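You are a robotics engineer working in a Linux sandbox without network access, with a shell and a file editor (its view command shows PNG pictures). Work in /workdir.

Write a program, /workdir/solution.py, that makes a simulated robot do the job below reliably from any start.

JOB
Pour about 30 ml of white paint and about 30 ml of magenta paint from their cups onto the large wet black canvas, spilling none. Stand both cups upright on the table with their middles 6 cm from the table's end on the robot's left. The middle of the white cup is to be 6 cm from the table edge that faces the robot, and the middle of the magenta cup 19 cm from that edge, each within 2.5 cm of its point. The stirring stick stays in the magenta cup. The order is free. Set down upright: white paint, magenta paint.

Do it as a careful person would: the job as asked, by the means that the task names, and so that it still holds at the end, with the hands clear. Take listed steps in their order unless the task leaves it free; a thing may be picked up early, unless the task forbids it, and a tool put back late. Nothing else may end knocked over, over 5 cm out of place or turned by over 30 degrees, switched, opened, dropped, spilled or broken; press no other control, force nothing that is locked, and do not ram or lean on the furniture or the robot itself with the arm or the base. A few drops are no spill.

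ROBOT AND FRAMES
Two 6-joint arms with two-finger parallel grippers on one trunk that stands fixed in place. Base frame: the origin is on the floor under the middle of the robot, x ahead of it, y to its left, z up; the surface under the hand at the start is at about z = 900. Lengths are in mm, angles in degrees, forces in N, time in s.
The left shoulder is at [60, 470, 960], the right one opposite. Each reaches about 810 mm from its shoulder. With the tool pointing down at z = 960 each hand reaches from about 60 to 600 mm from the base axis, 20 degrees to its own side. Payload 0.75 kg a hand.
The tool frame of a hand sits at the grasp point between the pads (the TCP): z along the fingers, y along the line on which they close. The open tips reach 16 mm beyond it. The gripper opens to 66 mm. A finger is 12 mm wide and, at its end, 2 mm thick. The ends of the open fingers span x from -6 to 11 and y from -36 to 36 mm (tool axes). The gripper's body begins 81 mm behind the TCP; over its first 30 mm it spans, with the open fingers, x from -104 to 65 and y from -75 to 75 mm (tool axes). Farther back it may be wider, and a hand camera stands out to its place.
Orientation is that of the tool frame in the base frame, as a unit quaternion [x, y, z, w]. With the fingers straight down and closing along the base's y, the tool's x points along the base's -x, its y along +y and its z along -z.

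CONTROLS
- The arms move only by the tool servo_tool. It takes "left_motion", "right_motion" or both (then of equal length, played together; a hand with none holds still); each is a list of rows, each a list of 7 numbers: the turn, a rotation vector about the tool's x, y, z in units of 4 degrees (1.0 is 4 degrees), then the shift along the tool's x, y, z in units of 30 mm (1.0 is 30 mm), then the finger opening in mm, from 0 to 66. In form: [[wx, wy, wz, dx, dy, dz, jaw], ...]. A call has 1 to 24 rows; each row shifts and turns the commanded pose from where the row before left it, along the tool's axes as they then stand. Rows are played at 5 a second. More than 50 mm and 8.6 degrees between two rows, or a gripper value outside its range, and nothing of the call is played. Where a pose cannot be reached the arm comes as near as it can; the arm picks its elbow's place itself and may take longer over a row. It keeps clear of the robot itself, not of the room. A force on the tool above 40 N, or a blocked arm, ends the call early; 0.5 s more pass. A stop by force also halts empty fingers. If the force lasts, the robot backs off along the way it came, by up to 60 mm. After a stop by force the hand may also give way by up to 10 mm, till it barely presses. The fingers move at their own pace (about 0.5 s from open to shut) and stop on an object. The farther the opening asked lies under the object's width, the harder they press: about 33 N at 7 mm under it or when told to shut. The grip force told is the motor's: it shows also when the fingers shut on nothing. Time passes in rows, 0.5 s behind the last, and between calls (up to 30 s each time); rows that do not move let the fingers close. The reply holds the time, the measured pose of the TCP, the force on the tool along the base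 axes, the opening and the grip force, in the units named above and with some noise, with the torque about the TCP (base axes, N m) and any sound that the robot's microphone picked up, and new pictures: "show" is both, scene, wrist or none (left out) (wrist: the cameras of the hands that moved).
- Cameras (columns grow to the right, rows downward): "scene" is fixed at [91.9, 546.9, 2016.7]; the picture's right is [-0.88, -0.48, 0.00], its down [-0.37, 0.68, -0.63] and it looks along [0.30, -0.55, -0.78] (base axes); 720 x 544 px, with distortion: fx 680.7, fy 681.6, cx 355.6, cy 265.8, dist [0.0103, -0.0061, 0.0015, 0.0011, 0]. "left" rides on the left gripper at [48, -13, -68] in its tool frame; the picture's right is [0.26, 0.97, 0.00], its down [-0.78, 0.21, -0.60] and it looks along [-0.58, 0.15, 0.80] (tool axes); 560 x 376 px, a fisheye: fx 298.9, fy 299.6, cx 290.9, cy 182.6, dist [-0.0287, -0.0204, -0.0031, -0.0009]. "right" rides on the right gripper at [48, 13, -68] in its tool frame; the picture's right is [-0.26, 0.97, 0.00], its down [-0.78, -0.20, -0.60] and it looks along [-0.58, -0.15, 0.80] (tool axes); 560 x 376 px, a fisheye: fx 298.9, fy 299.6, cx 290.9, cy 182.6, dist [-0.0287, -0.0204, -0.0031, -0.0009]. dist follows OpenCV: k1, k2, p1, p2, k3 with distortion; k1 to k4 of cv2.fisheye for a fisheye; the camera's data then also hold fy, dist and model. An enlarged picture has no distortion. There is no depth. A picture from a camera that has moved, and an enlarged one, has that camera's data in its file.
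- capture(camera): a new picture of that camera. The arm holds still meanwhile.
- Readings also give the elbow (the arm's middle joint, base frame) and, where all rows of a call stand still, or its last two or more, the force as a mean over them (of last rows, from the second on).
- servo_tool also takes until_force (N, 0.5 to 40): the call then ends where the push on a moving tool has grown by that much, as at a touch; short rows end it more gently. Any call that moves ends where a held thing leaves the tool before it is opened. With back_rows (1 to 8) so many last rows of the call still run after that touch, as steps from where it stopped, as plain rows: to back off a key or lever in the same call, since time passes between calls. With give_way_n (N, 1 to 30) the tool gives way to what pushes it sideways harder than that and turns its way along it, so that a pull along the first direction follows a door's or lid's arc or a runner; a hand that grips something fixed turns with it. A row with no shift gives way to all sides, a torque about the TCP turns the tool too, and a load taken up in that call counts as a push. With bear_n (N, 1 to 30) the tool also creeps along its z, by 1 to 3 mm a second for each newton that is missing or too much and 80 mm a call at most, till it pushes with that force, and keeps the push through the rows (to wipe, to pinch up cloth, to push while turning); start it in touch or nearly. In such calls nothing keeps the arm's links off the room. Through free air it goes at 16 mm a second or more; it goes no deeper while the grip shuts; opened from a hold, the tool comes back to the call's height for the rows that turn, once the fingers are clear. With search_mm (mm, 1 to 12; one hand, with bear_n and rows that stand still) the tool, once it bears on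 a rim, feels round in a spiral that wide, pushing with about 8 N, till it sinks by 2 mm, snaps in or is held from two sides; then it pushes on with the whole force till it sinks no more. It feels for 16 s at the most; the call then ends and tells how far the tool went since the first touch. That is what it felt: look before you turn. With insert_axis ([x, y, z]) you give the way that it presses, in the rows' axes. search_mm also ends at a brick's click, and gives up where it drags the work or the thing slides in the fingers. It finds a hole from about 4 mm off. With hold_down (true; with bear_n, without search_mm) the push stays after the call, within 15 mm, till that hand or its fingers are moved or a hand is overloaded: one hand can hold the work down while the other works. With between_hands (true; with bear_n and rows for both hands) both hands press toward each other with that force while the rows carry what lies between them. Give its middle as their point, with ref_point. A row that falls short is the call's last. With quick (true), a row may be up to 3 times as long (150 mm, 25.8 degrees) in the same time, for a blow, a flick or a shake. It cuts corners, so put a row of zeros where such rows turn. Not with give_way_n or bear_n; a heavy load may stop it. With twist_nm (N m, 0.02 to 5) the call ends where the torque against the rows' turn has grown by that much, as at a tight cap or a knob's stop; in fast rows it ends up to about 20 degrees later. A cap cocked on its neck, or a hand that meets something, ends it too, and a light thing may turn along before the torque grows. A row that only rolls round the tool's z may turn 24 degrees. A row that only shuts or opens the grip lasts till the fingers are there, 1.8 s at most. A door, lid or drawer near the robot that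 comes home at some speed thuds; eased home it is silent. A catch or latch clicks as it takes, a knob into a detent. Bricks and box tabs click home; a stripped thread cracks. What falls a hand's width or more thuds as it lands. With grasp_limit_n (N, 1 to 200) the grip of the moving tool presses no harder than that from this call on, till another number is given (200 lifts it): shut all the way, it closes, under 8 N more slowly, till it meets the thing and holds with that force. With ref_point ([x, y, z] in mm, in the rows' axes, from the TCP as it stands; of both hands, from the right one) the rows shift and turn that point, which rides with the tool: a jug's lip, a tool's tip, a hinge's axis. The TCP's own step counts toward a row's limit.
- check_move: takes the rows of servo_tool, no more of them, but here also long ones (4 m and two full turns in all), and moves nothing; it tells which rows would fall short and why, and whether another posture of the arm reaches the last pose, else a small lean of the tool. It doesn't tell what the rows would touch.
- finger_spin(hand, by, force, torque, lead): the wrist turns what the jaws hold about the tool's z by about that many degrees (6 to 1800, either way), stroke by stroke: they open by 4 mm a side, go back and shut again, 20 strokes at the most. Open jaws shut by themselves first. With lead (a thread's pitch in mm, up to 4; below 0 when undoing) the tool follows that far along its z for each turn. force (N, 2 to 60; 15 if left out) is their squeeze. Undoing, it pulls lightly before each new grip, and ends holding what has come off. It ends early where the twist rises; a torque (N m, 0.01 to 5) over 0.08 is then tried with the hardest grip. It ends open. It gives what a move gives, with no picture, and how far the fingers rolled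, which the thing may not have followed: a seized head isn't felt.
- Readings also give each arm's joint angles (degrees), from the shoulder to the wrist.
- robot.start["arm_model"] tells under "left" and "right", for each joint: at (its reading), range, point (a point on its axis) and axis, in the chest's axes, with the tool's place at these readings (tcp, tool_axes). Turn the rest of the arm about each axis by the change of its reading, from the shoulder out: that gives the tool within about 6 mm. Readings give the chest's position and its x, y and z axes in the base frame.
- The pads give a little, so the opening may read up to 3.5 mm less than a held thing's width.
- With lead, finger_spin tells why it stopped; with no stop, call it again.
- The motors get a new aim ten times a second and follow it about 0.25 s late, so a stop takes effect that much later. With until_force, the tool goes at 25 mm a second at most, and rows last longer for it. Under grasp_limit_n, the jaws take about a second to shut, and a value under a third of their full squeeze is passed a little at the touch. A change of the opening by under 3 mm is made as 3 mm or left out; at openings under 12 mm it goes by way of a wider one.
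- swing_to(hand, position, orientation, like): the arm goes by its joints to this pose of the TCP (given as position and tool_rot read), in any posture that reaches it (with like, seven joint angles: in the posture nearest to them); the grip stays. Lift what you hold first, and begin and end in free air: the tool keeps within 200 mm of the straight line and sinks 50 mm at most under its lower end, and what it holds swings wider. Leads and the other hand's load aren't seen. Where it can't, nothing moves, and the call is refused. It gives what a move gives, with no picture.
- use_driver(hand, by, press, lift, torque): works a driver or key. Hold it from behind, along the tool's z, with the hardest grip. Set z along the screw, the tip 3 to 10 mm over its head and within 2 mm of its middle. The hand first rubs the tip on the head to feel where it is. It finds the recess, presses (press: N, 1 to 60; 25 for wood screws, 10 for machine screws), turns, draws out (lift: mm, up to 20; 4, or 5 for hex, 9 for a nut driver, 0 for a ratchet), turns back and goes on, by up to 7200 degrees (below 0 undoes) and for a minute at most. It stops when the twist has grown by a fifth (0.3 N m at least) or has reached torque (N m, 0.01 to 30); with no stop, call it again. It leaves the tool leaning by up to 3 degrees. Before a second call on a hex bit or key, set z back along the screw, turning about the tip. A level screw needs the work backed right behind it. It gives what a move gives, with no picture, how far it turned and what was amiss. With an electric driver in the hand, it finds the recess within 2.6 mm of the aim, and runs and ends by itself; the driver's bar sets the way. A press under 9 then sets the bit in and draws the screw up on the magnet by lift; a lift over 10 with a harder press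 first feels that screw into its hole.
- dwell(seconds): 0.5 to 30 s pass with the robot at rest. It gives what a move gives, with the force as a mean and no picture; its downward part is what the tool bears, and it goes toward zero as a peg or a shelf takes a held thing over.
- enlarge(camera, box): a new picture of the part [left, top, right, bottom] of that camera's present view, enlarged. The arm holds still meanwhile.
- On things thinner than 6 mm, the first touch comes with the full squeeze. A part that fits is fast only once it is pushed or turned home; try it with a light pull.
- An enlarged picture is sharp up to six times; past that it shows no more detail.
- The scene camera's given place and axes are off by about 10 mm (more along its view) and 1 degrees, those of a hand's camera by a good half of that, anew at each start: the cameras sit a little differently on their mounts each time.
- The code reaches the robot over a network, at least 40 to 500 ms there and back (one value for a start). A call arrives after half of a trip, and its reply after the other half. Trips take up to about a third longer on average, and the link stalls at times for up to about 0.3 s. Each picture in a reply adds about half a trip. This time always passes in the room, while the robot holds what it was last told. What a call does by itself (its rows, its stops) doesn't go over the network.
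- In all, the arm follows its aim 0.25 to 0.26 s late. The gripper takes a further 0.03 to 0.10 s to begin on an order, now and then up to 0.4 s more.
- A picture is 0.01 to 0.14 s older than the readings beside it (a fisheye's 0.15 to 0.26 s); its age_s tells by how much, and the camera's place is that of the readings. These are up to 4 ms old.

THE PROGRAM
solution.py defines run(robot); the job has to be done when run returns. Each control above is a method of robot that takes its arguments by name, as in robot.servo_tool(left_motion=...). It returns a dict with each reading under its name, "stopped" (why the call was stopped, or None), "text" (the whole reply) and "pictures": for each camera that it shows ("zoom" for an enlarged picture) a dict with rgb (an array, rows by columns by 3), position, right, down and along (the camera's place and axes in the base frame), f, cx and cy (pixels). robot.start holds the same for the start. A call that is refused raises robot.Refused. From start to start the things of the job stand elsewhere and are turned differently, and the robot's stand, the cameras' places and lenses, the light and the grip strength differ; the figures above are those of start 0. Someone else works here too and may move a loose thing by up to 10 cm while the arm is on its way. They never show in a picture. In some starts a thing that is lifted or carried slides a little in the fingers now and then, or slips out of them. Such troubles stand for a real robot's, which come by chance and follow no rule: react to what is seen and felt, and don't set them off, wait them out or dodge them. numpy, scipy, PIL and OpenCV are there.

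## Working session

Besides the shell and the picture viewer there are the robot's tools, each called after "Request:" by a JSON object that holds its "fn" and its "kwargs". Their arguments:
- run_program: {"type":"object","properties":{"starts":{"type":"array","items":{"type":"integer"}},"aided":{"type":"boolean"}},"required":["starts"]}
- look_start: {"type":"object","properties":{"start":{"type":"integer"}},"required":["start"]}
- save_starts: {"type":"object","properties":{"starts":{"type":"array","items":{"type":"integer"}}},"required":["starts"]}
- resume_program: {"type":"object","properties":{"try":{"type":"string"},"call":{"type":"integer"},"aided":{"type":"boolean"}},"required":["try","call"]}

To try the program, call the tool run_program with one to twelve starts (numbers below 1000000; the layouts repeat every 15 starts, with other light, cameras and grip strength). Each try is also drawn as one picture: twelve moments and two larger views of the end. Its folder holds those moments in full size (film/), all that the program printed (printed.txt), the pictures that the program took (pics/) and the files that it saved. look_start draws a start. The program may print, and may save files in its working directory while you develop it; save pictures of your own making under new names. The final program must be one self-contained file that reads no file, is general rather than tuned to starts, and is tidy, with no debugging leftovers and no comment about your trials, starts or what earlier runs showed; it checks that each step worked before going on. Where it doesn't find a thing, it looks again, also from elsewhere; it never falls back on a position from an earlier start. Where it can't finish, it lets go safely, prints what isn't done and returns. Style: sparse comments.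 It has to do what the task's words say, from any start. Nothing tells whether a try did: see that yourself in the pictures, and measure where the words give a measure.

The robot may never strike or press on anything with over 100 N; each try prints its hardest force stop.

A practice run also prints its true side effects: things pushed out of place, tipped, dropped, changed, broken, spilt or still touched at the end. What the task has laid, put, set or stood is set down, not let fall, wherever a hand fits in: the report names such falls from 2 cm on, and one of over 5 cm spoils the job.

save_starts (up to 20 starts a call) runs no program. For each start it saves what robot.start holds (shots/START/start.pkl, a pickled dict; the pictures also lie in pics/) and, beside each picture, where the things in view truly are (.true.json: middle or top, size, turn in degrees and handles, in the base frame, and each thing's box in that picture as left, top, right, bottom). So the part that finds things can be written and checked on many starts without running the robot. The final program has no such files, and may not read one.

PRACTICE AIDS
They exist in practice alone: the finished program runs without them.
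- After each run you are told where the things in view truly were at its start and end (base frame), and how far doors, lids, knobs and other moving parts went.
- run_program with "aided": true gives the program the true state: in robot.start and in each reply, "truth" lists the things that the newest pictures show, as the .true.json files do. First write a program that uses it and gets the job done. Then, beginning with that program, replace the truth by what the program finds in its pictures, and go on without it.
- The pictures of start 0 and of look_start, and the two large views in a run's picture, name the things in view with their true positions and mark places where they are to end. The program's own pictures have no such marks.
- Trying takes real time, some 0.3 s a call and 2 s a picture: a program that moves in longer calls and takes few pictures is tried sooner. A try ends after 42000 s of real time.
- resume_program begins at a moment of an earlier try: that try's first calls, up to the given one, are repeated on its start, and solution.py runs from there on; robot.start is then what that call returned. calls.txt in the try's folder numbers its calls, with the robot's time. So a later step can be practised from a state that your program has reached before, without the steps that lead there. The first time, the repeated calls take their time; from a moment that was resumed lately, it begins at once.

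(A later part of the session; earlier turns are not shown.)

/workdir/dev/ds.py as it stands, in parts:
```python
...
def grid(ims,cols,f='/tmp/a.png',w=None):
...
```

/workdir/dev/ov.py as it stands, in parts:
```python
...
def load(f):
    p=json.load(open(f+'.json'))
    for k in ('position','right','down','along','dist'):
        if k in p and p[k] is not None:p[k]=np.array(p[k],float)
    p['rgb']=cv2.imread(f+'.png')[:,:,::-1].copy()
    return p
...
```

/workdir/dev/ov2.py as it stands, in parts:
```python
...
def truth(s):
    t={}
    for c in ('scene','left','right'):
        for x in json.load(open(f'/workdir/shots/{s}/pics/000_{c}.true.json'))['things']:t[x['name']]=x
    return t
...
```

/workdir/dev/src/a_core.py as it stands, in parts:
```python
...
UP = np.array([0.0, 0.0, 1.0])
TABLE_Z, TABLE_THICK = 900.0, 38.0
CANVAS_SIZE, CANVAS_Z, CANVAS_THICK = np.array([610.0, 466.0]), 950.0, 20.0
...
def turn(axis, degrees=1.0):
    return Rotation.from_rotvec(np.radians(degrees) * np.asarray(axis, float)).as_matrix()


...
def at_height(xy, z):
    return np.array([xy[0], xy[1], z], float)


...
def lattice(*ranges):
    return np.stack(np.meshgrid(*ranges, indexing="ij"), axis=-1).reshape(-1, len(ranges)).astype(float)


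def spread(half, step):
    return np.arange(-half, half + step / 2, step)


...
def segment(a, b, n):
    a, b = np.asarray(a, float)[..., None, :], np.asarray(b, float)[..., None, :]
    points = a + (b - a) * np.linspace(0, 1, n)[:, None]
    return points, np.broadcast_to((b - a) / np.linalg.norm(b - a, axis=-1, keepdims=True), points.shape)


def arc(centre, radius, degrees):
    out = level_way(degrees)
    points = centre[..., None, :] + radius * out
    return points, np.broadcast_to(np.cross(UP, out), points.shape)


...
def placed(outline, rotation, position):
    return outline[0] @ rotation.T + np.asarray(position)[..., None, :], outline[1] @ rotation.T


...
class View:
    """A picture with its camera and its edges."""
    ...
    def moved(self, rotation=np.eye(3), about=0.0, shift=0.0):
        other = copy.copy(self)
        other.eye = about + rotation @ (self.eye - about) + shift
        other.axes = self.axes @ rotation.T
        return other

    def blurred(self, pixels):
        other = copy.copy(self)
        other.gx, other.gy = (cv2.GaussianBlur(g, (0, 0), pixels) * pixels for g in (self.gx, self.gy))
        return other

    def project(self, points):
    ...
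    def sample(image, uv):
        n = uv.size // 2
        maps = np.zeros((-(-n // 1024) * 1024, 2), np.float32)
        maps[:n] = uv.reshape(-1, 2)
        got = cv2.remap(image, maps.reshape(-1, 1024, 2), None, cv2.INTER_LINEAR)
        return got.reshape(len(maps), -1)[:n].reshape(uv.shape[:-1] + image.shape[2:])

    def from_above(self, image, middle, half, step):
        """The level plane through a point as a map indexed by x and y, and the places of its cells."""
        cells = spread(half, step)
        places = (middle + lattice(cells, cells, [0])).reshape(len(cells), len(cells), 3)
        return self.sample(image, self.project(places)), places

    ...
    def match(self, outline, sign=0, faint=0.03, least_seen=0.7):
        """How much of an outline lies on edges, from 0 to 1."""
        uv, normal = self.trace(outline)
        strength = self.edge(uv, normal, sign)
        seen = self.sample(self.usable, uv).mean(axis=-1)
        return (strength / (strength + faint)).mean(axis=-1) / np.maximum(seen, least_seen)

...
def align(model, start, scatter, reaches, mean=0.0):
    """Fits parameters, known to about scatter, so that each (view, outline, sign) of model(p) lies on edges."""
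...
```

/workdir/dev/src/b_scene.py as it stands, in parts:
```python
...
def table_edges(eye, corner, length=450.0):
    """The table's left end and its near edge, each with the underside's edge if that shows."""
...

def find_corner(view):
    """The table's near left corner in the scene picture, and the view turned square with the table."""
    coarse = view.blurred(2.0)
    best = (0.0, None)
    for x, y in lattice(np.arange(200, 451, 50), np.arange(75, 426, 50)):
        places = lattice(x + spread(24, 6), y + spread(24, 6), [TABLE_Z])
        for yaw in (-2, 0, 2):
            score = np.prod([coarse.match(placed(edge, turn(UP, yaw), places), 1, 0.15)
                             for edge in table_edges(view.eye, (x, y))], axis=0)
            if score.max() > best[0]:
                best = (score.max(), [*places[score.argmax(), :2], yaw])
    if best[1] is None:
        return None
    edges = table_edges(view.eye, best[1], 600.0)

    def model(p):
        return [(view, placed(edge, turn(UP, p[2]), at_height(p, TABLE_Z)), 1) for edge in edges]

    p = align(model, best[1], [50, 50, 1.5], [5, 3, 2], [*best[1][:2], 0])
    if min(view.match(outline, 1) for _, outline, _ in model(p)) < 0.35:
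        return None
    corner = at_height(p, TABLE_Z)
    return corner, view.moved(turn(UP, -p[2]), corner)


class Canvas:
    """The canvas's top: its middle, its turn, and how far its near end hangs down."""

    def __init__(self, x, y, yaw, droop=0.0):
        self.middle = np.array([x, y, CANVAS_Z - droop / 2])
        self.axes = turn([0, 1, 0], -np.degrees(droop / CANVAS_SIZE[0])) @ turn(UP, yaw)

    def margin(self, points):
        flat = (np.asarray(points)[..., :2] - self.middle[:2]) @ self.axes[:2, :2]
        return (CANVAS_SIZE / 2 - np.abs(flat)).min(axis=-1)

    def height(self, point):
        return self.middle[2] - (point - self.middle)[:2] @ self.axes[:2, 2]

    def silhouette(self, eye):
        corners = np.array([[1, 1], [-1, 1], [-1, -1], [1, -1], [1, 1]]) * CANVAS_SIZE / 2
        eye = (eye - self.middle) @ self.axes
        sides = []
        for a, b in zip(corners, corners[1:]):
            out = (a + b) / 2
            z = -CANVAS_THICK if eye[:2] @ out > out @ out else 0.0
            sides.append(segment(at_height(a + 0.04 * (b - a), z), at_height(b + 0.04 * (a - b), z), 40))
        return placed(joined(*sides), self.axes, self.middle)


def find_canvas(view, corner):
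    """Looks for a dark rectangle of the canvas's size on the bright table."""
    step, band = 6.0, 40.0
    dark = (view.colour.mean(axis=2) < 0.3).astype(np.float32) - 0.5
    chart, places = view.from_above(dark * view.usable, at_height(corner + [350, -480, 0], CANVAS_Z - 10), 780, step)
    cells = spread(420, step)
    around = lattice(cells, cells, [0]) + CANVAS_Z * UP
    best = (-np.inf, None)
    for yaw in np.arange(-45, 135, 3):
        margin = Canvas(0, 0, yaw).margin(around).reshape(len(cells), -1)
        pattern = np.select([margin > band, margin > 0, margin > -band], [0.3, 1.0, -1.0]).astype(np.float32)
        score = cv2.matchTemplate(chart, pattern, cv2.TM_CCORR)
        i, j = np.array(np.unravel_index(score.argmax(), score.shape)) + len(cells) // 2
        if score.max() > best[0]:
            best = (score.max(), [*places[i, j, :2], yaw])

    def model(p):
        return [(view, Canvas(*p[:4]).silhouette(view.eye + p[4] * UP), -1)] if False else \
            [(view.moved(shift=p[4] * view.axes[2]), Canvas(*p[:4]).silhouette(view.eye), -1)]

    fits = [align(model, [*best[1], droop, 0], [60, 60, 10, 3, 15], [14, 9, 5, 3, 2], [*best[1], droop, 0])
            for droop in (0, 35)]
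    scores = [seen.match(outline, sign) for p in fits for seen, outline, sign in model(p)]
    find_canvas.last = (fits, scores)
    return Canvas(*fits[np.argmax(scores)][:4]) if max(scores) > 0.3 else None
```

View /tmp/a.png

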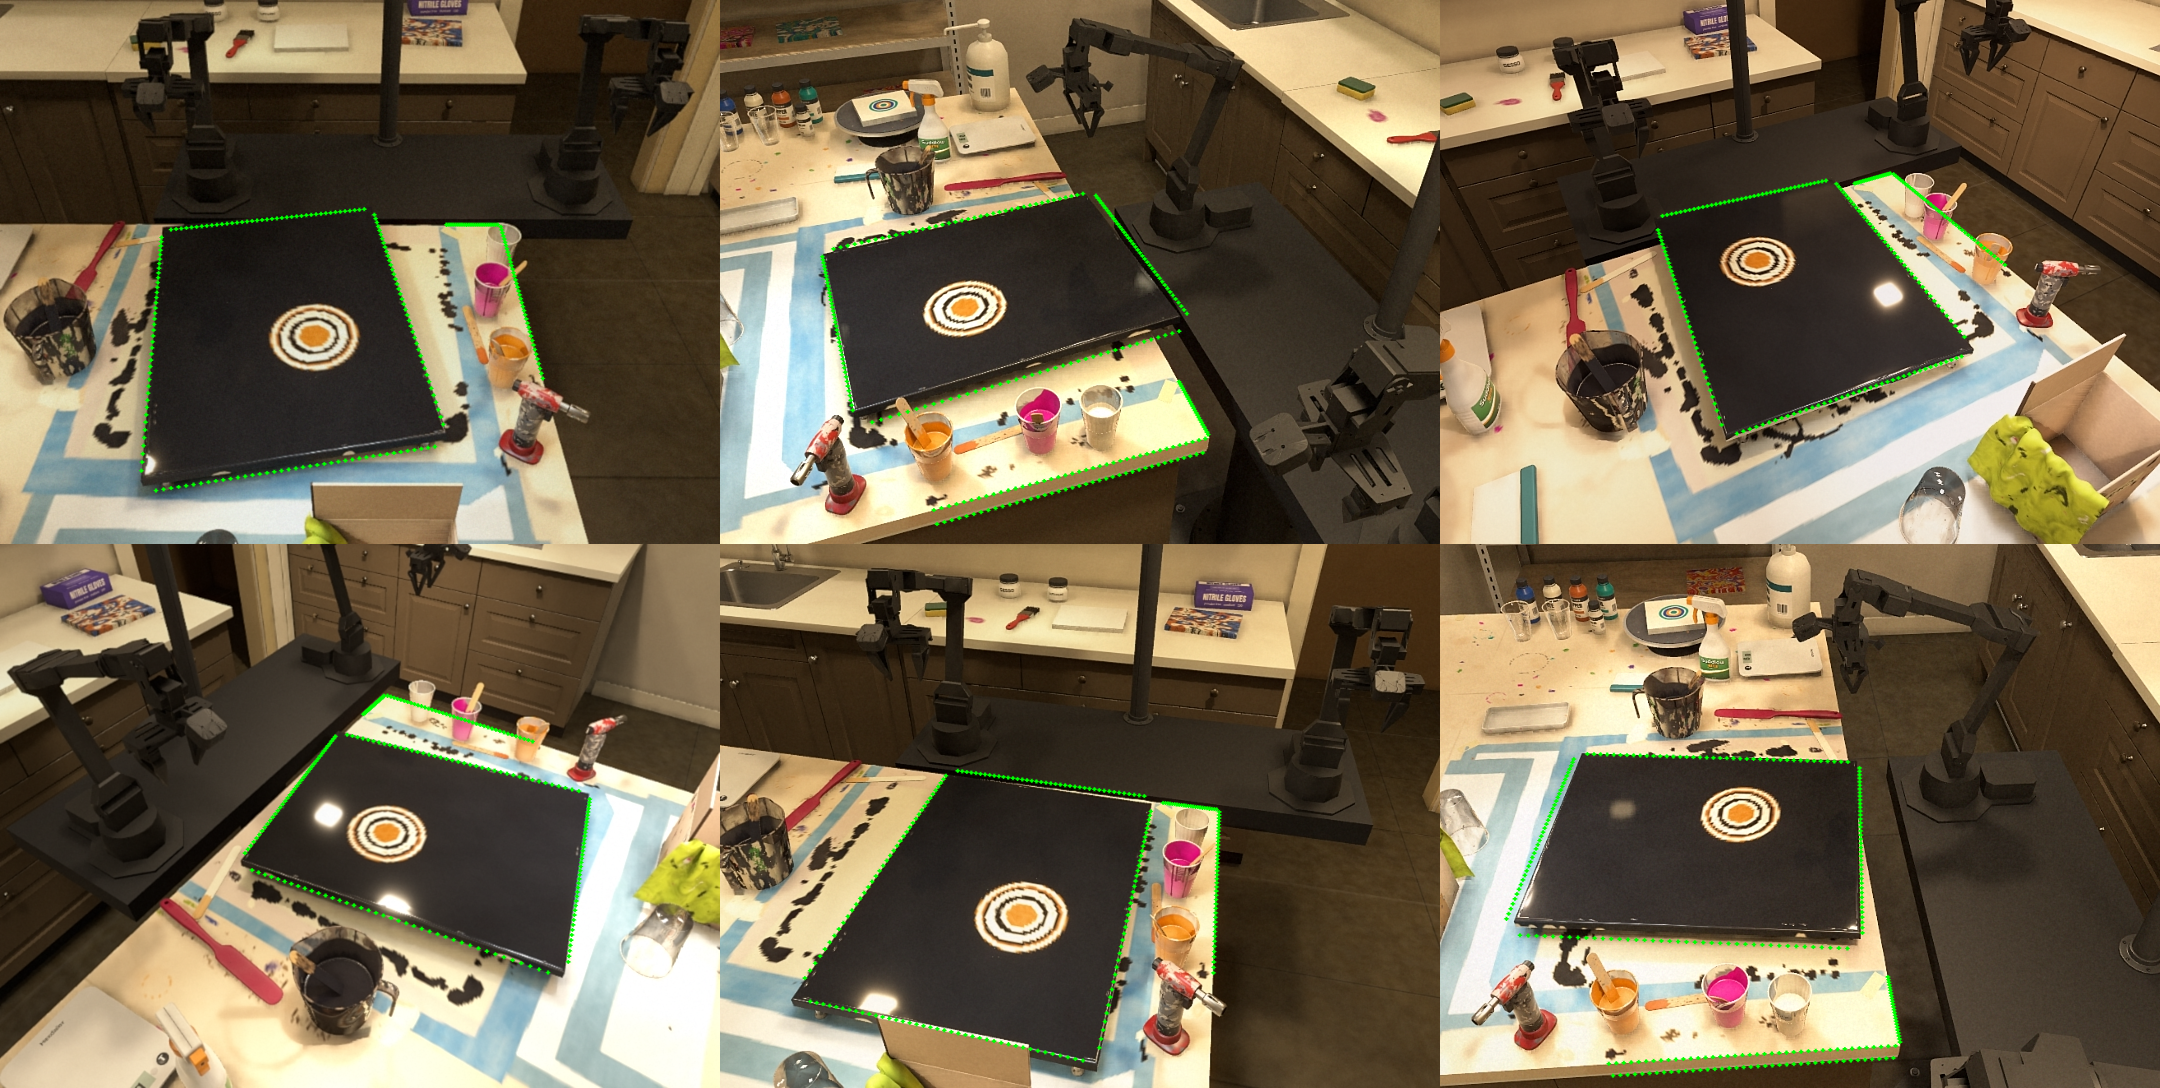

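```bash
cd /workdir/dev; cat > t2.py <<'E'
import sys,time;from ds import *
exec(open('src/a_core.py').read()+open('src/b_scene.py').read())
# true camera from truth, then look at edge profiles across each canvas side
ims=[]
for s in [0,1,2,3,5,6,8,9,10,14]:
    p=pickle.load(open(f'/workdir/shots/{s}/start.pkl','rb'))['pictures']['scene'];T=truth(s);tb=T['island top']['centre'];c0=np.array([tb[0]-591,tb[1]+729,900.])
    v0=View(p);c,v=find_corner(v0);v=v.moved(shift=c0-c)
    tc=T['large wet canvas'];cv=Canvas(*tc['centre'][:2],tc['yaw'],35 if tc['tilt'] else 0)
    def model(p):
        u=v.moved(turn(p[:3]),c0,p[3:6])
        E=[placed(e,np.eye(3),c0) for e in table_edges(v.eye,c0,1100)]+[segment(c0+[0,-700,0],c0+[0,-1400,0],40)]
        return [(u,e,1) for e in E]+[(u,arc(at_height(T[n]['centre'],z),r,np.arange(0,360,12)),0) for n,z,r in(('magenta paint cup',993,36),('white paint cup',995,33))]+[(u,cv.silhouette(u.eye),-1)]
    q=align(model,np.zeros(6),[1.5,1.5,1.5,20,20,20],[9,6,4,2,2]);u=model(q)[0][0]
    print(s,q)
    g=lattice(spread(360,1),spread(290,1),[0])@cv.axes.T+cv.middle
    im=u.sample(p['rgb'].astype(np.float32),u.project(g)).reshape(721,581,3).transpose(1,0,2)[::-1]
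    im=np.clip((im/255)**.6*255,0,255).astype(np.uint8).copy()
    for x in range(55,666,20):im[57,x:x+4]=im[523,x:x+4]=(0,255,0)
    for y in range(57,524,20):im[y:y+4,55]=im[y:y+4,665]=(0,255,0)
    ims.append(im)
grid(ims[:9],3,w=660)
E
python3 t2.py
```

```text
0 [-0.2 -1.   0.4 -0.1 -1.2 -3. ]
1 [ -1.    0.2   0.2  -3.2  11.9 -19.1]
2 [-0.1 -0.4  0.2 -9.4  0.1 -7.6]
3 [-1.  -0.7  0.3  6.3 10.9 15.5]
5 [-1.1  0.5  0.4  1.1  2.6 -0.7]
6 [-0.9 -0.2 -0.6 -3.9  9.8 -4.3]
8 [-0.3 -1.3 -1.1 -2.  -4.2 -3.1]
9 [ 1.1 -0.3 -0.5  9.3 -1.4  5.9]
10 [ 0.5  0.2  0.1  6.1 -0.2  6.7]
14 [-0.5 -0.4  0.3  2.2 10.1 18.7]
```

View /tmp/a.png

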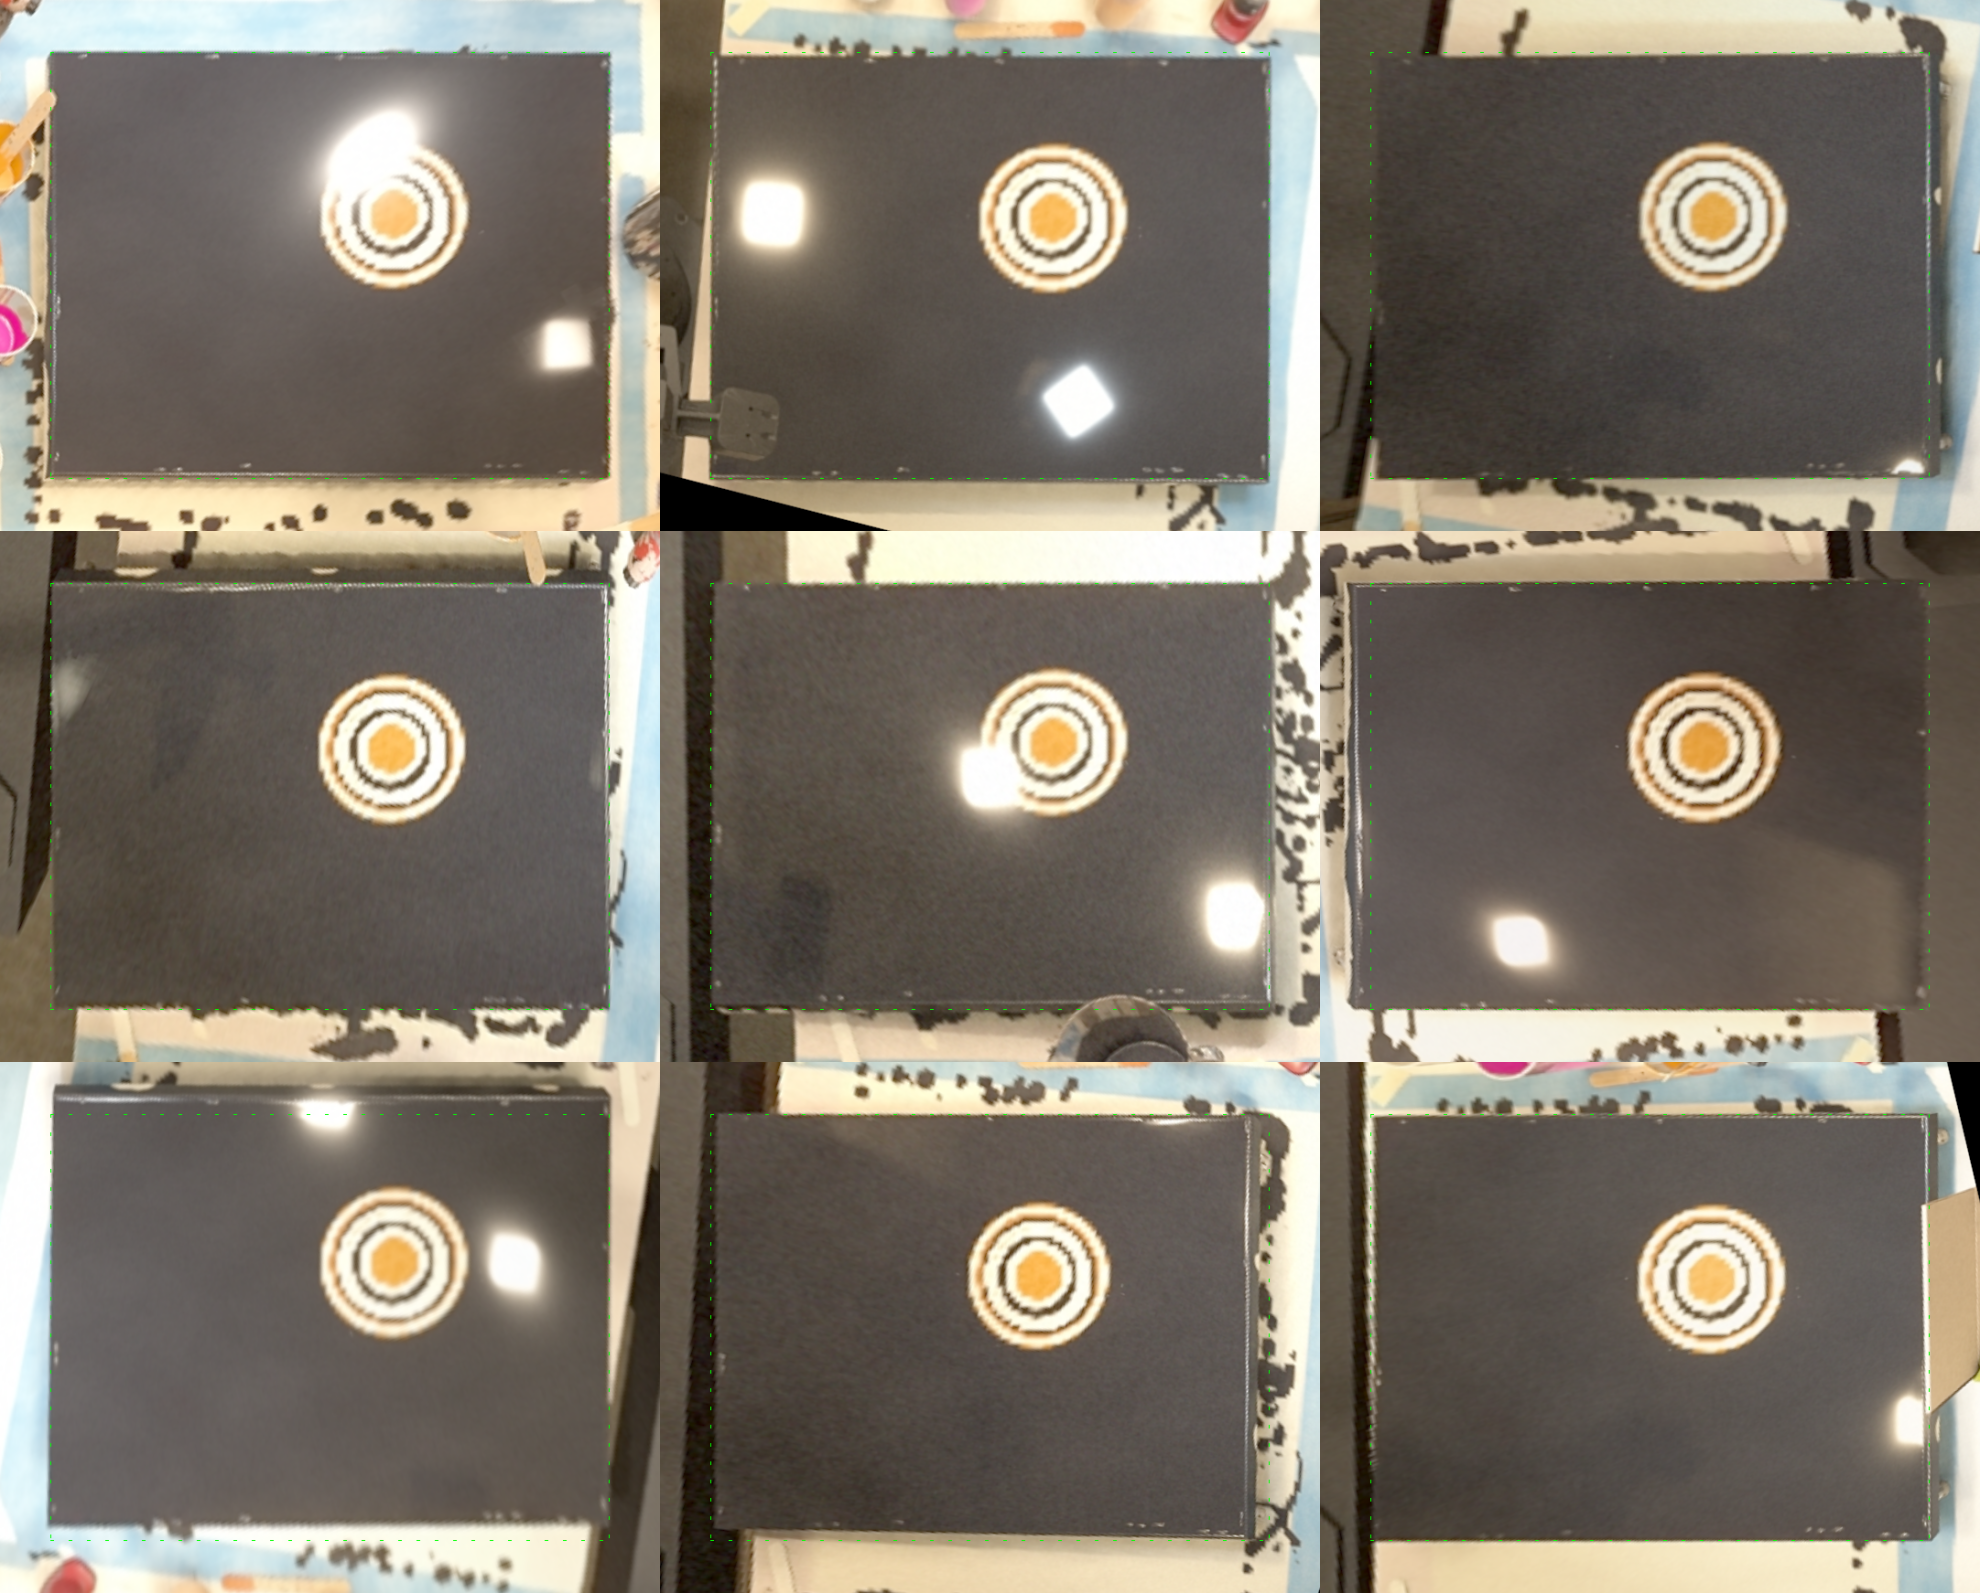

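```bash
cd /workdir/dev; python3 - <<'E'
s=open('src/b_scene.py').read()
i=s.index('def find_corner');j=s.index('class Canvas');k=s.index('def find_canvas')
corner='''def guess_corner(view):
    """Where the table's two edges meet in the scene picture, and their turn."""
    coarse = view.blurred(2.0)
    best = (-1.0, None)
    for x, y in lattice(np.arange(200, 451, 50), np.arange(75, 426, 50)):
        places = lattice(x + spread(24, 6), y + spread(24, 6), [TABLE_Z])
        for yaw in (-2, 0, 2):
            score = np.prod([coarse.match(placed(edge, turn(UP, yaw), places), 1, 0.15)
                             for edge in table_edges(view.eye, (x, y), 700)], axis=0)
            if score.max() > best[0]:
                best = (score.max(), (places[score.argmax()], yaw))
    return best[1]


'''
canv='''def guess_canvas(view, corner):
    """Where a dark rectangle of the canvas's size lies on the bright table."""
    step, band = 6.0, 40.0
    dark = (view.colour.mean(axis=2) < 0.3).astype(np.float32) - 0.5
    chart, places = view.from_above(dark * view.usable, at_height(corner + [350, -480, 0], CANVAS_Z - 10), 780, step)
    cells = spread(420, step)
    around = lattice(cells, cells)
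    best = (-np.inf, None)
    for yaw in np.arange(-45, 135, 3):
        margin = Canvas(0, 0, yaw).margin(around).reshape(len(cells), -1)
        pattern = np.select([margin > band, margin > 0, margin > -band], [0.3, 1.0, -1.0]).astype(np.float32)
        score = cv2.matchTemplate(chart, pattern, cv2.TM_CCORR)
        i, j = np.array(np.unravel_index(score.argmax(), score.shape)) + len(cells) // 2
        if score.max() > best[0]:
            best = (score.max(), np.array([*places[i, j, :2], yaw]))
    return best[1]


def read_scene(picture):
    """The table's near left corner and the canvas, or None."""
    view = View(picture)
    corner, yaw = guess_corner(view)
    view = view.moved(turn(UP, -yaw), corner)
    edges = table_edges(view.eye, corner, 1100) + [segment([0, -750, 0], [0, -1350, 0], 30)]
    edges = [placed(edge, np.eye(3), corner) for edge in edges]

    def camera(p):
        return view.moved(turn(p[:3]), corner, p[3:6])

    def table(p):
        return [(camera(p), edge, 1) for edge in edges]

    def both(p):
        return table(p) + [(camera(p), Canvas(*p[6:]).silhouette(view.eye), -1)]

    scatter = np.array([1, 1, 1.5, 15, 15, 15, 50, 50, 10, 0.7, 0.7])
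    square = align(table, np.zeros(6), scatter[:6], [6, 4, 2])
    coarse = camera(square).blurred(1.5)
    guess = guess_canvas(coarse, corner)
    shifts = lattice(spread(36, 3), spread(36, 3), [0])
    fits = []
    for sag in (0.0, 3.3):
        tries = [(turned, coarse.match(placed(Canvas(*guess + [0, 0, turned], sag).silhouette(view.eye),
                                              np.eye(3), shifts), -1, 0.1)) for turned in spread(4, 1)]
        turned, score = max(tries, key=lambda t: t[1].max())
        canvas = [*guess + shifts[score.argmax()] + [0, 0, turned], sag, 0]
        fits.append(align(both, [*square, *canvas], scatter, [6, 4, 3, 2], np.r_[np.zeros(6), canvas]))
    scores = [[seen.match(outline, sign, 0.06) for seen, outline, sign in both(p)] for p in fits]
    best = np.argmax([score[-1] for score in scores])
    read_scene.last = fits, scores, both(fits[best])
    if min(scores[best][:2]) < 0.25 or scores[best][-1] < 0.3:
        return None
    return corner, Canvas(*fits[best][6:])


'''
cls=s[j:k].replace('''    """The canvas's top: its middle, its turn, and how far its near end hangs down."""

    def __init__(self, x, y, yaw, droop=0.0):
        self.middle = np.array([x, y, CANVAS_Z - droop / 2])
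        self.axes = turn([0, 1, 0], -np.degrees(droop / CANVAS_SIZE[0])) @ turn(UP, yaw)
''','''    """The canvas's top. Its near end sags where its feet stand off the table."""

    def __init__(self, x, y, yaw, sag=0.0, lean=0.0):
        self.middle = np.array([x, y, CANVAS_Z - np.radians(sag) * CANVAS_SIZE[0] / 2])
        self.axes = turn([lean, -sag, 0]) @ turn(UP, yaw)
''')
open('src/b_scene.py','w').write(s[:i]+corner+cls+canv)
E
cat > t_scene.py <<'E'
import sys,time;from ds import *
exec(open('src/a_core.py').read()+open('src/b_scene.py').read())
ims=[]
L=[(s,pickle.load(open(f'/workdir/shots/{s}/start.pkl','rb'))['pictures']['scene']) for s in range(20)]
for s,p in L:
    T=truth(s);tb=T['island top']['centre'];c0=np.array([tb[0]-591,tb[1]+729,900])
    t=time.time();c,cv=read_scene(p);t1=time.time()
    tc=T['large wet canvas'];tv=Canvas(*tc['centre'][:2],tc['yaw'])
    def nl(cv):
        C=np.array([[1,1,0],[-1,1,0],[-1,-1,0],[1,-1,0]])*[305,233,0]@cv.axes.T+cv.middle;return C[np.argmax(-C[:,0]+C[:,1])]
    e=nl(cv)-c-(nl(tv)-c0);P=nl(tv)+[220,-100,0]
    f,sc,m=read_scene.last
    print(s,'corner err',(c-c0)[:2],'near-left err',e[:2],'margin err',round(cv.margin(P-c0+c)-tv.margin(P)),f[0][9:],f[1][9:],np.round(sc[0],2).tolist(),round(sc[1][-1],2),tc['tilt'],f'{t1-t:.1f}s')
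    im=p['rgb'].copy()
    for v,o,_ in m:
        for u in v.project(o[0]):cv2.circle(im,(int(u[0]*16),int(u[1]*16)),24,(0,255,0),-1,cv2.LINE_AA,4)
    ims.append(im)
pickle.dump(ims,open('/tmp/ims.pkl','wb'))
E
python3 t_scene.py
```

```text
0 corner err [-26. -13.] near-left err [ -1.6 -10. ] margin err -9 [-0.2 -0.1] [1.9 0.5] [0.75, 0.77, 0.59, 0.59] 0.71 0 1.4s
1 corner err [-6. 11.] near-left err [0.4 7. ] margin err 2 [0.2 0.2] [2.3 0.4] [0.65, 0.84, 0.0, 0.67] 0.67 0 1.3s
2 corner err [-12.  -7.] near-left err [13.2 -3.4] margin err -6 [-0.3  0.1] [2.3 0.1] [0.59, 0.85, 0.78, 0.54] 0.49 0 1.3s
3 corner err [6. 5.] near-left err [-9.8 25.5] margin err 24 [-0.1  0.3] [ 2.6 -0.1] [0.59, 0.86, 0.71, 0.49] 0.47 0 1.4s
4 corner err [24. -1.] near-left err [-6.7 -1.6] margin err -2 [ 0.8 -0.2] [2.5 0.1] [0.57, 0.73, 0.64, 0.61] 0.61 0 1.4s
5 corner err [-26.  11.] near-left err [ -9.8 -26.7] margin err -20 [ 0.8 -0.3] [2.9 0.3] [0.62, 0.84, 0.77, 0.53] 0.49 4 1.3s
6 corner err [-50.  25.] near-left err [ 5.8 -4.1] margin err -3 [-0.1  0.1] [2.4 0.4] [0.53, 0.89, 0.78, 0.67] 0.53 0 1.3s
7 corner err [-12.   5.] near-left err [-16.6   0.2] margin err -1 [ 0.1 -0.4] [3.  0.2] [0.63, 0.85, 0.79, 0.54] 0.51 0 1.3s
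8 corner err [ 0. 49.] near-left err [ 13.5 -13.7] margin err -15 [-0.1  0. ] [ 2.  -0.5] [0.58, 0.83, 0.33, 0.68] 0.66 0 1.2s
9 corner err [ 30. -25.] near-left err [-24.1   3.3] margin err 4 [ 0.1 -0.2] [ 3.6 -0.7] [0.48, 0.83, 0.69, 0.42] 0.53 3 1.2s
10 corner err [ 6. -1.] near-left err [-21.  -4.] margin err -3 [0.1 0.6] [ 2.7 -0.1] [0.69, 0.89, 0.8, 0.68] 0.65 0 1.3s
11 corner err [ 18. -25.] near-left err [-11.1   8.5] margin err 5 [0.5 0.3] [ 2.3 -0.2] [0.58, 0.88, 0.81, 0.58] 0.71 0 1.1s
12 corner err [-14.   5.] near-left err [10.9 -5.7] margin err -5 [-0.2  0.1] [2.5 0.4] [0.6, 0.67, 0.81, 0.56] 0.53 0 1.3s
13 corner err [ 6. -1.] near-left err [ 5.9 -1.2] margin err -2 [ 0.2 -0.6] [2.4 0.2] [0.54, 0.88, 0.83, 0.63] 0.62 0 1.3s
14 corner err [0. 5.] near-left err [ 4.2 17.1] margin err 16 [-0.   0.3] [2.2 0.1] [0.67, 0.86, 0.67, 0.56] 0.52 0 1.5s
15 corner err [18. -1.] near-left err [-7.1 18.5] margin err 10 [0.6 0. ] [3.2 0.3] [0.62, 0.84, 0.08, 0.54] 0.56 0 1.3s
16 corner err [-26.  19.] near-left err [1.8 7.4] margin err 7 [ 0.3 -0.6] [ 1.8 -0.5] [0.53, 0.87, 0.71, 0.57] 0.57 0 1.4s
17 corner err [ 6. -7.] near-left err [1.6 6.8] margin err 6 [ 0.1 -0.3] [ 2.9 -0. ] [0.67, 0.84, 0.63, 0.71] 0.62 0 1.5s
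18 corner err [-6.  5.] near-left err [-10.4  12.7] margin err 15 [0.1 0. ] [ 3.  -0.1] [0.58, 0.86, 0.71, 0.52] 0.46 0 1.3s
19 corner err [-14.  -1.] near-left err [2.3 8.7] margin err 8 [-0.4 -0.2] [2.6 0.6] [0.32, 0.79, 0.55, 0.66] 0.47 0 1.5s
```

```bash
cd /workdir; ls; ls dev dev/src; cat dev/src/a_core.py
```

```text
dev
pics
runs
shots
solution.py
start0
dev:
an9.py
cal1.py
cal2.py
cal3.py
cal4.py
ds.py
fin.pkl
fin0.py
fin1.py
fin2.py
he1.pkl
he1.py
kin.py
lib0.py
meas1.py
mont.py
ov.py
ov2.py
p1.py
p2.py
p3.py
p4.py
p5.py
p6.py
p7.py
p8.py
reach.py
src
t2.py
t_scene.py
v_core.py

dev/src:
a_core.py
b_scene.py
"""Pours 30 ml of white and of magenta paint on the canvas and stands the cups at the table's left end.

The left hand carries the cups; the right hand's camera watches the paint land. Lengths are in mm.
"""
import copy
import itertools
from collections import namedtuple

import cv2
import numpy as np
from scipy.optimize import brentq, least_squares
from scipy.spatial.transform import Rotation

UP = np.array([0.0, 0.0, 1.0])
TABLE_Z, TABLE_THICK = 900.0, 38.0
CANVAS_SIZE, CANVAS_Z, CANVAS_THICK = np.array([610.0, 466.0]), 950.0, 20.0

# Radii of the foot, the wall's top and the rim; height; top of what stands in it.
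Shape = namedtuple("Shape", "foot top rim height tall")
SHAPES = {"white": Shape(22.2, 31.9, 33.0, 96.0, 96.0),
          "magenta": Shape(23.5, 35.0, 36.0, 94.0, 140.0),
          "other": Shape(23.0, 34.0, 35.0, 96.0, 145.0)}
# From the table's near left corner.
GOALS = {"white": np.array([60.0, -60.0, 0.0]), "magenta": np.array([190.0, -60.0, 0.0])}
AMOUNT_ML = 30.0


class Trouble(Exception):
    pass


# ---------------------------------------------------------------- geometry

def turn(axis, degrees=1.0):
    return Rotation.from_rotvec(np.radians(degrees) * np.asarray(axis, float)).as_matrix()


def turn_vector(rotation):
    return np.degrees(Rotation.from_matrix(rotation).as_rotvec())


def level_way(degrees):
    a = np.radians(degrees)
    return np.stack([np.cos(a), np.sin(a), np.zeros_like(a)], axis=-1)


def bearing(vector):
    return np.degrees(np.arctan2(vector[..., 1], vector[..., 0]))


def at_height(xy, z):
    return np.array([xy[0], xy[1], z], float)


def apart(a, b):
    return np.linalg.norm((np.asarray(a) - b)[..., :2], axis=-1)


def lattice(*ranges):
    return np.stack(np.meshgrid(*ranges, indexing="ij"), axis=-1).reshape(-1, len(ranges)).astype(float)


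def spread(half, step):
    return np.arange(-half, half + step / 2, step)


# An outline is a pair of arrays: points and their tangents.

def segment(a, b, n):
    a, b = np.asarray(a, float)[..., None, :], np.asarray(b, float)[..., None, :]
    points = a + (b - a) * np.linspace(0, 1, n)[:, None]
    return points, np.broadcast_to((b - a) / np.linalg.norm(b - a, axis=-1, keepdims=True), points.shape)


def arc(centre, radius, degrees):
    out = level_way(degrees)
    points = centre[..., None, :] + radius * out
    return points, np.broadcast_to(np.cross(UP, out), points.shape)


def joined(*outlines):
    return tuple(np.concatenate(part, axis=-2) for part in zip(*outlines))


def placed(outline, rotation, position):
    return outline[0] @ rotation.T + np.asarray(position)[..., None, :], outline[1] @ rotation.T


# ---------------------------------------------------------------- pictures

class View:
    """A picture with its camera and its edges."""

    def __init__(self, picture):
        self.eye = np.array(picture["position"], float)
        self.axes = Rotation.from_matrix([picture["right"], picture["down"], picture["along"]]).as_matrix()
        self.focal = np.array([picture["f"], picture.get("fy") or picture["f"]])
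        self.centre = np.array([picture["cx"], picture["cy"]])
        self.fisheye = picture.get("model") == "fisheye"
        self.dist = np.zeros(5) if picture.get("dist") is None else np.array(picture["dist"], float)
        self.rgb = cv2.GaussianBlur(np.asarray(picture["rgb"], np.float32), (0, 0), 1.0)
        self.colour = self.rgb / max(float(np.percentile(self.rgb.mean(axis=2), 95)), 1.0)
        log = np.log(self.colour + 0.15)
        self.gx, self.gy = cv2.Scharr(log, -1, 1, 0) / 32, cv2.Scharr(log, -1, 0, 1) / 32
        self.usable = np.zeros(self.rgb.shape[:2], np.float32)
        self.usable[3:-3, 3:-3] = 1

    def moved(self, rotation=np.eye(3), about=0.0, shift=0.0):
        other = copy.copy(self)
        other.eye = about + rotation @ (self.eye - about) + shift
        other.axes = self.axes @ rotation.T
        return other

    def blurred(self, pixels):
        other = copy.copy(self)
        other.gx, other.gy = (cv2.GaussianBlur(g, (0, 0), pixels) * pixels for g in (self.gx, self.gy))
        return other

    def project(self, points):
        c = (np.asarray(points, float) - self.eye) @ self.axes.T
        d = self.dist
        if self.fisheye:
            r = np.hypot(c[..., 0], c[..., 1]) + 1e-9
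            t = np.minimum(np.arctan2(r, c[..., 2]), 1.3)
            t2 = t * t
            xy = c[..., :2] * (t * (1 + t2 * (d[0] + t2 * (d[1] + t2 * (d[2] + t2 * d[3])))) / r)[..., None]
        else:
            x, y = (np.clip(c[..., i] / np.maximum(c[..., 2], 1), -1.5, 1.5) for i in (0, 1))
            r2 = x * x + y * y
            k = 1 + r2 * (d[0] + r2 * (d[1] + r2 * d[4]))
            xy = np.stack([x * k + 2 * d[2] * x * y + d[3] * (r2 + 2 * x * x),
                           y * k + 2 * d[3] * x * y + d[2] * (r2 + 2 * y * y)], axis=-1)
        return xy * self.focal + self.centre

    def trace(self, outline):
        """Pixels of an outline, and unit normals that point to its left."""
        uv = self.project(outline[0])
        t = self.project(outline[0] + 0.2 * outline[1]) - uv
        t /= np.linalg.norm(t, axis=-1, keepdims=True) + 1e-12
        return uv, np.stack([t[..., 1], -t[..., 0]], axis=-1)

    @staticmethod
    def sample(image, uv):
        n = uv.size // 2
        maps = np.zeros((-(-n // 1024) * 1024, 2), np.float32)
        maps[:n] = uv.reshape(-1, 2)
        got = cv2.remap(image, maps.reshape(-1, 1024, 2), None, cv2.INTER_LINEAR)
        return got.reshape(len(maps), -1)[:n].reshape(uv.shape[:-1] + image.shape[2:])

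    def from_above(self, image, middle, half, step):
        """The level plane through a point as a map indexed by x and y, and the places of its cells."""
        cells = spread(half, step)
        places = (middle + lattice(cells, cells, [0])).reshape(len(cells), len(cells), 3)
        return self.sample(image, self.project(places)), places

    def edge(self, uv, normal, sign):
        """Strength of an edge across the normal; with a sign, only of one that brightens that way."""
        gx, gy = self.sample(self.gx, uv), self.sample(self.gy, uv)
        nx, ny = normal[..., :1], normal[..., 1:]
        across, along = gx * nx + gy * ny, gx * ny - gy * nx
        strength = sign * across.mean(axis=-1) if sign else np.sqrt((across ** 2).mean(axis=-1))
        return np.maximum(strength - np.sqrt((along ** 2).mean(axis=-1)), 0) * self.sample(self.usable, uv)

    def match(self, outline, sign=0, faint=0.03, least_seen=0.7):
        """How much of an outline lies on edges, from 0 to 1."""
        uv, normal = self.trace(outline)
        strength = self.edge(uv, normal, sign)
        seen = self.sample(self.usable, uv).mean(axis=-1)
        return (strength / (strength + faint)).mean(axis=-1) / np.maximum(seen, least_seen)

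    def snap(self, outline, reach, sign):
        """The nearest strong edge to each point of an outline: pixel, normal and weight."""
        uv, normal = self.trace(outline)
        steps = spread(reach, 0.25)
        e = self.edge(uv[:, None] + steps[:, None] * normal[:, None], normal[:, None], sign)
        peak = np.zeros_like(e)
        peak[:, 1:-1] = np.where((e[:, 1:-1] >= e[:, :-2]) & (e[:, 1:-1] > e[:, 2:]), e[:, 1:-1], 0)
        peak /= peak + 0.02
        k = np.argmax(peak * np.exp(-0.7 * (steps / reach) ** 2), axis=1)
        return uv + steps[k, None] * normal, normal, peak[np.arange(len(k)), k]


def align(model, start, scatter, reaches, mean=0.0):
    """Fits parameters, known to about scatter, so that each (view, outline, sign) of model(p) lies on edges."""
    p = np.array(start, float)
    for reach in reaches:
        marks = [view.snap(outline, reach, sign) for view, outline, sign in model(p)]
        soft = max(1.0, reach / 3)

        def misses(q):
            return np.concatenate([((view.project(outline[0]) - uv) * normal).sum(axis=1)
                                   for (view, outline, _), (uv, normal, _) in zip(model(q), marks)])

        for _ in range(2):
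            weights = np.concatenate([m[2] for m in marks]) / np.sqrt(soft ** 2 + misses(p) ** 2) / 2
            p = least_squares(lambda q: np.r_[misses(q) * weights, (q - mean) / scatter],
                              p, method="lm", max_nfev=4 * (len(p) + 1)).x
    return p
```

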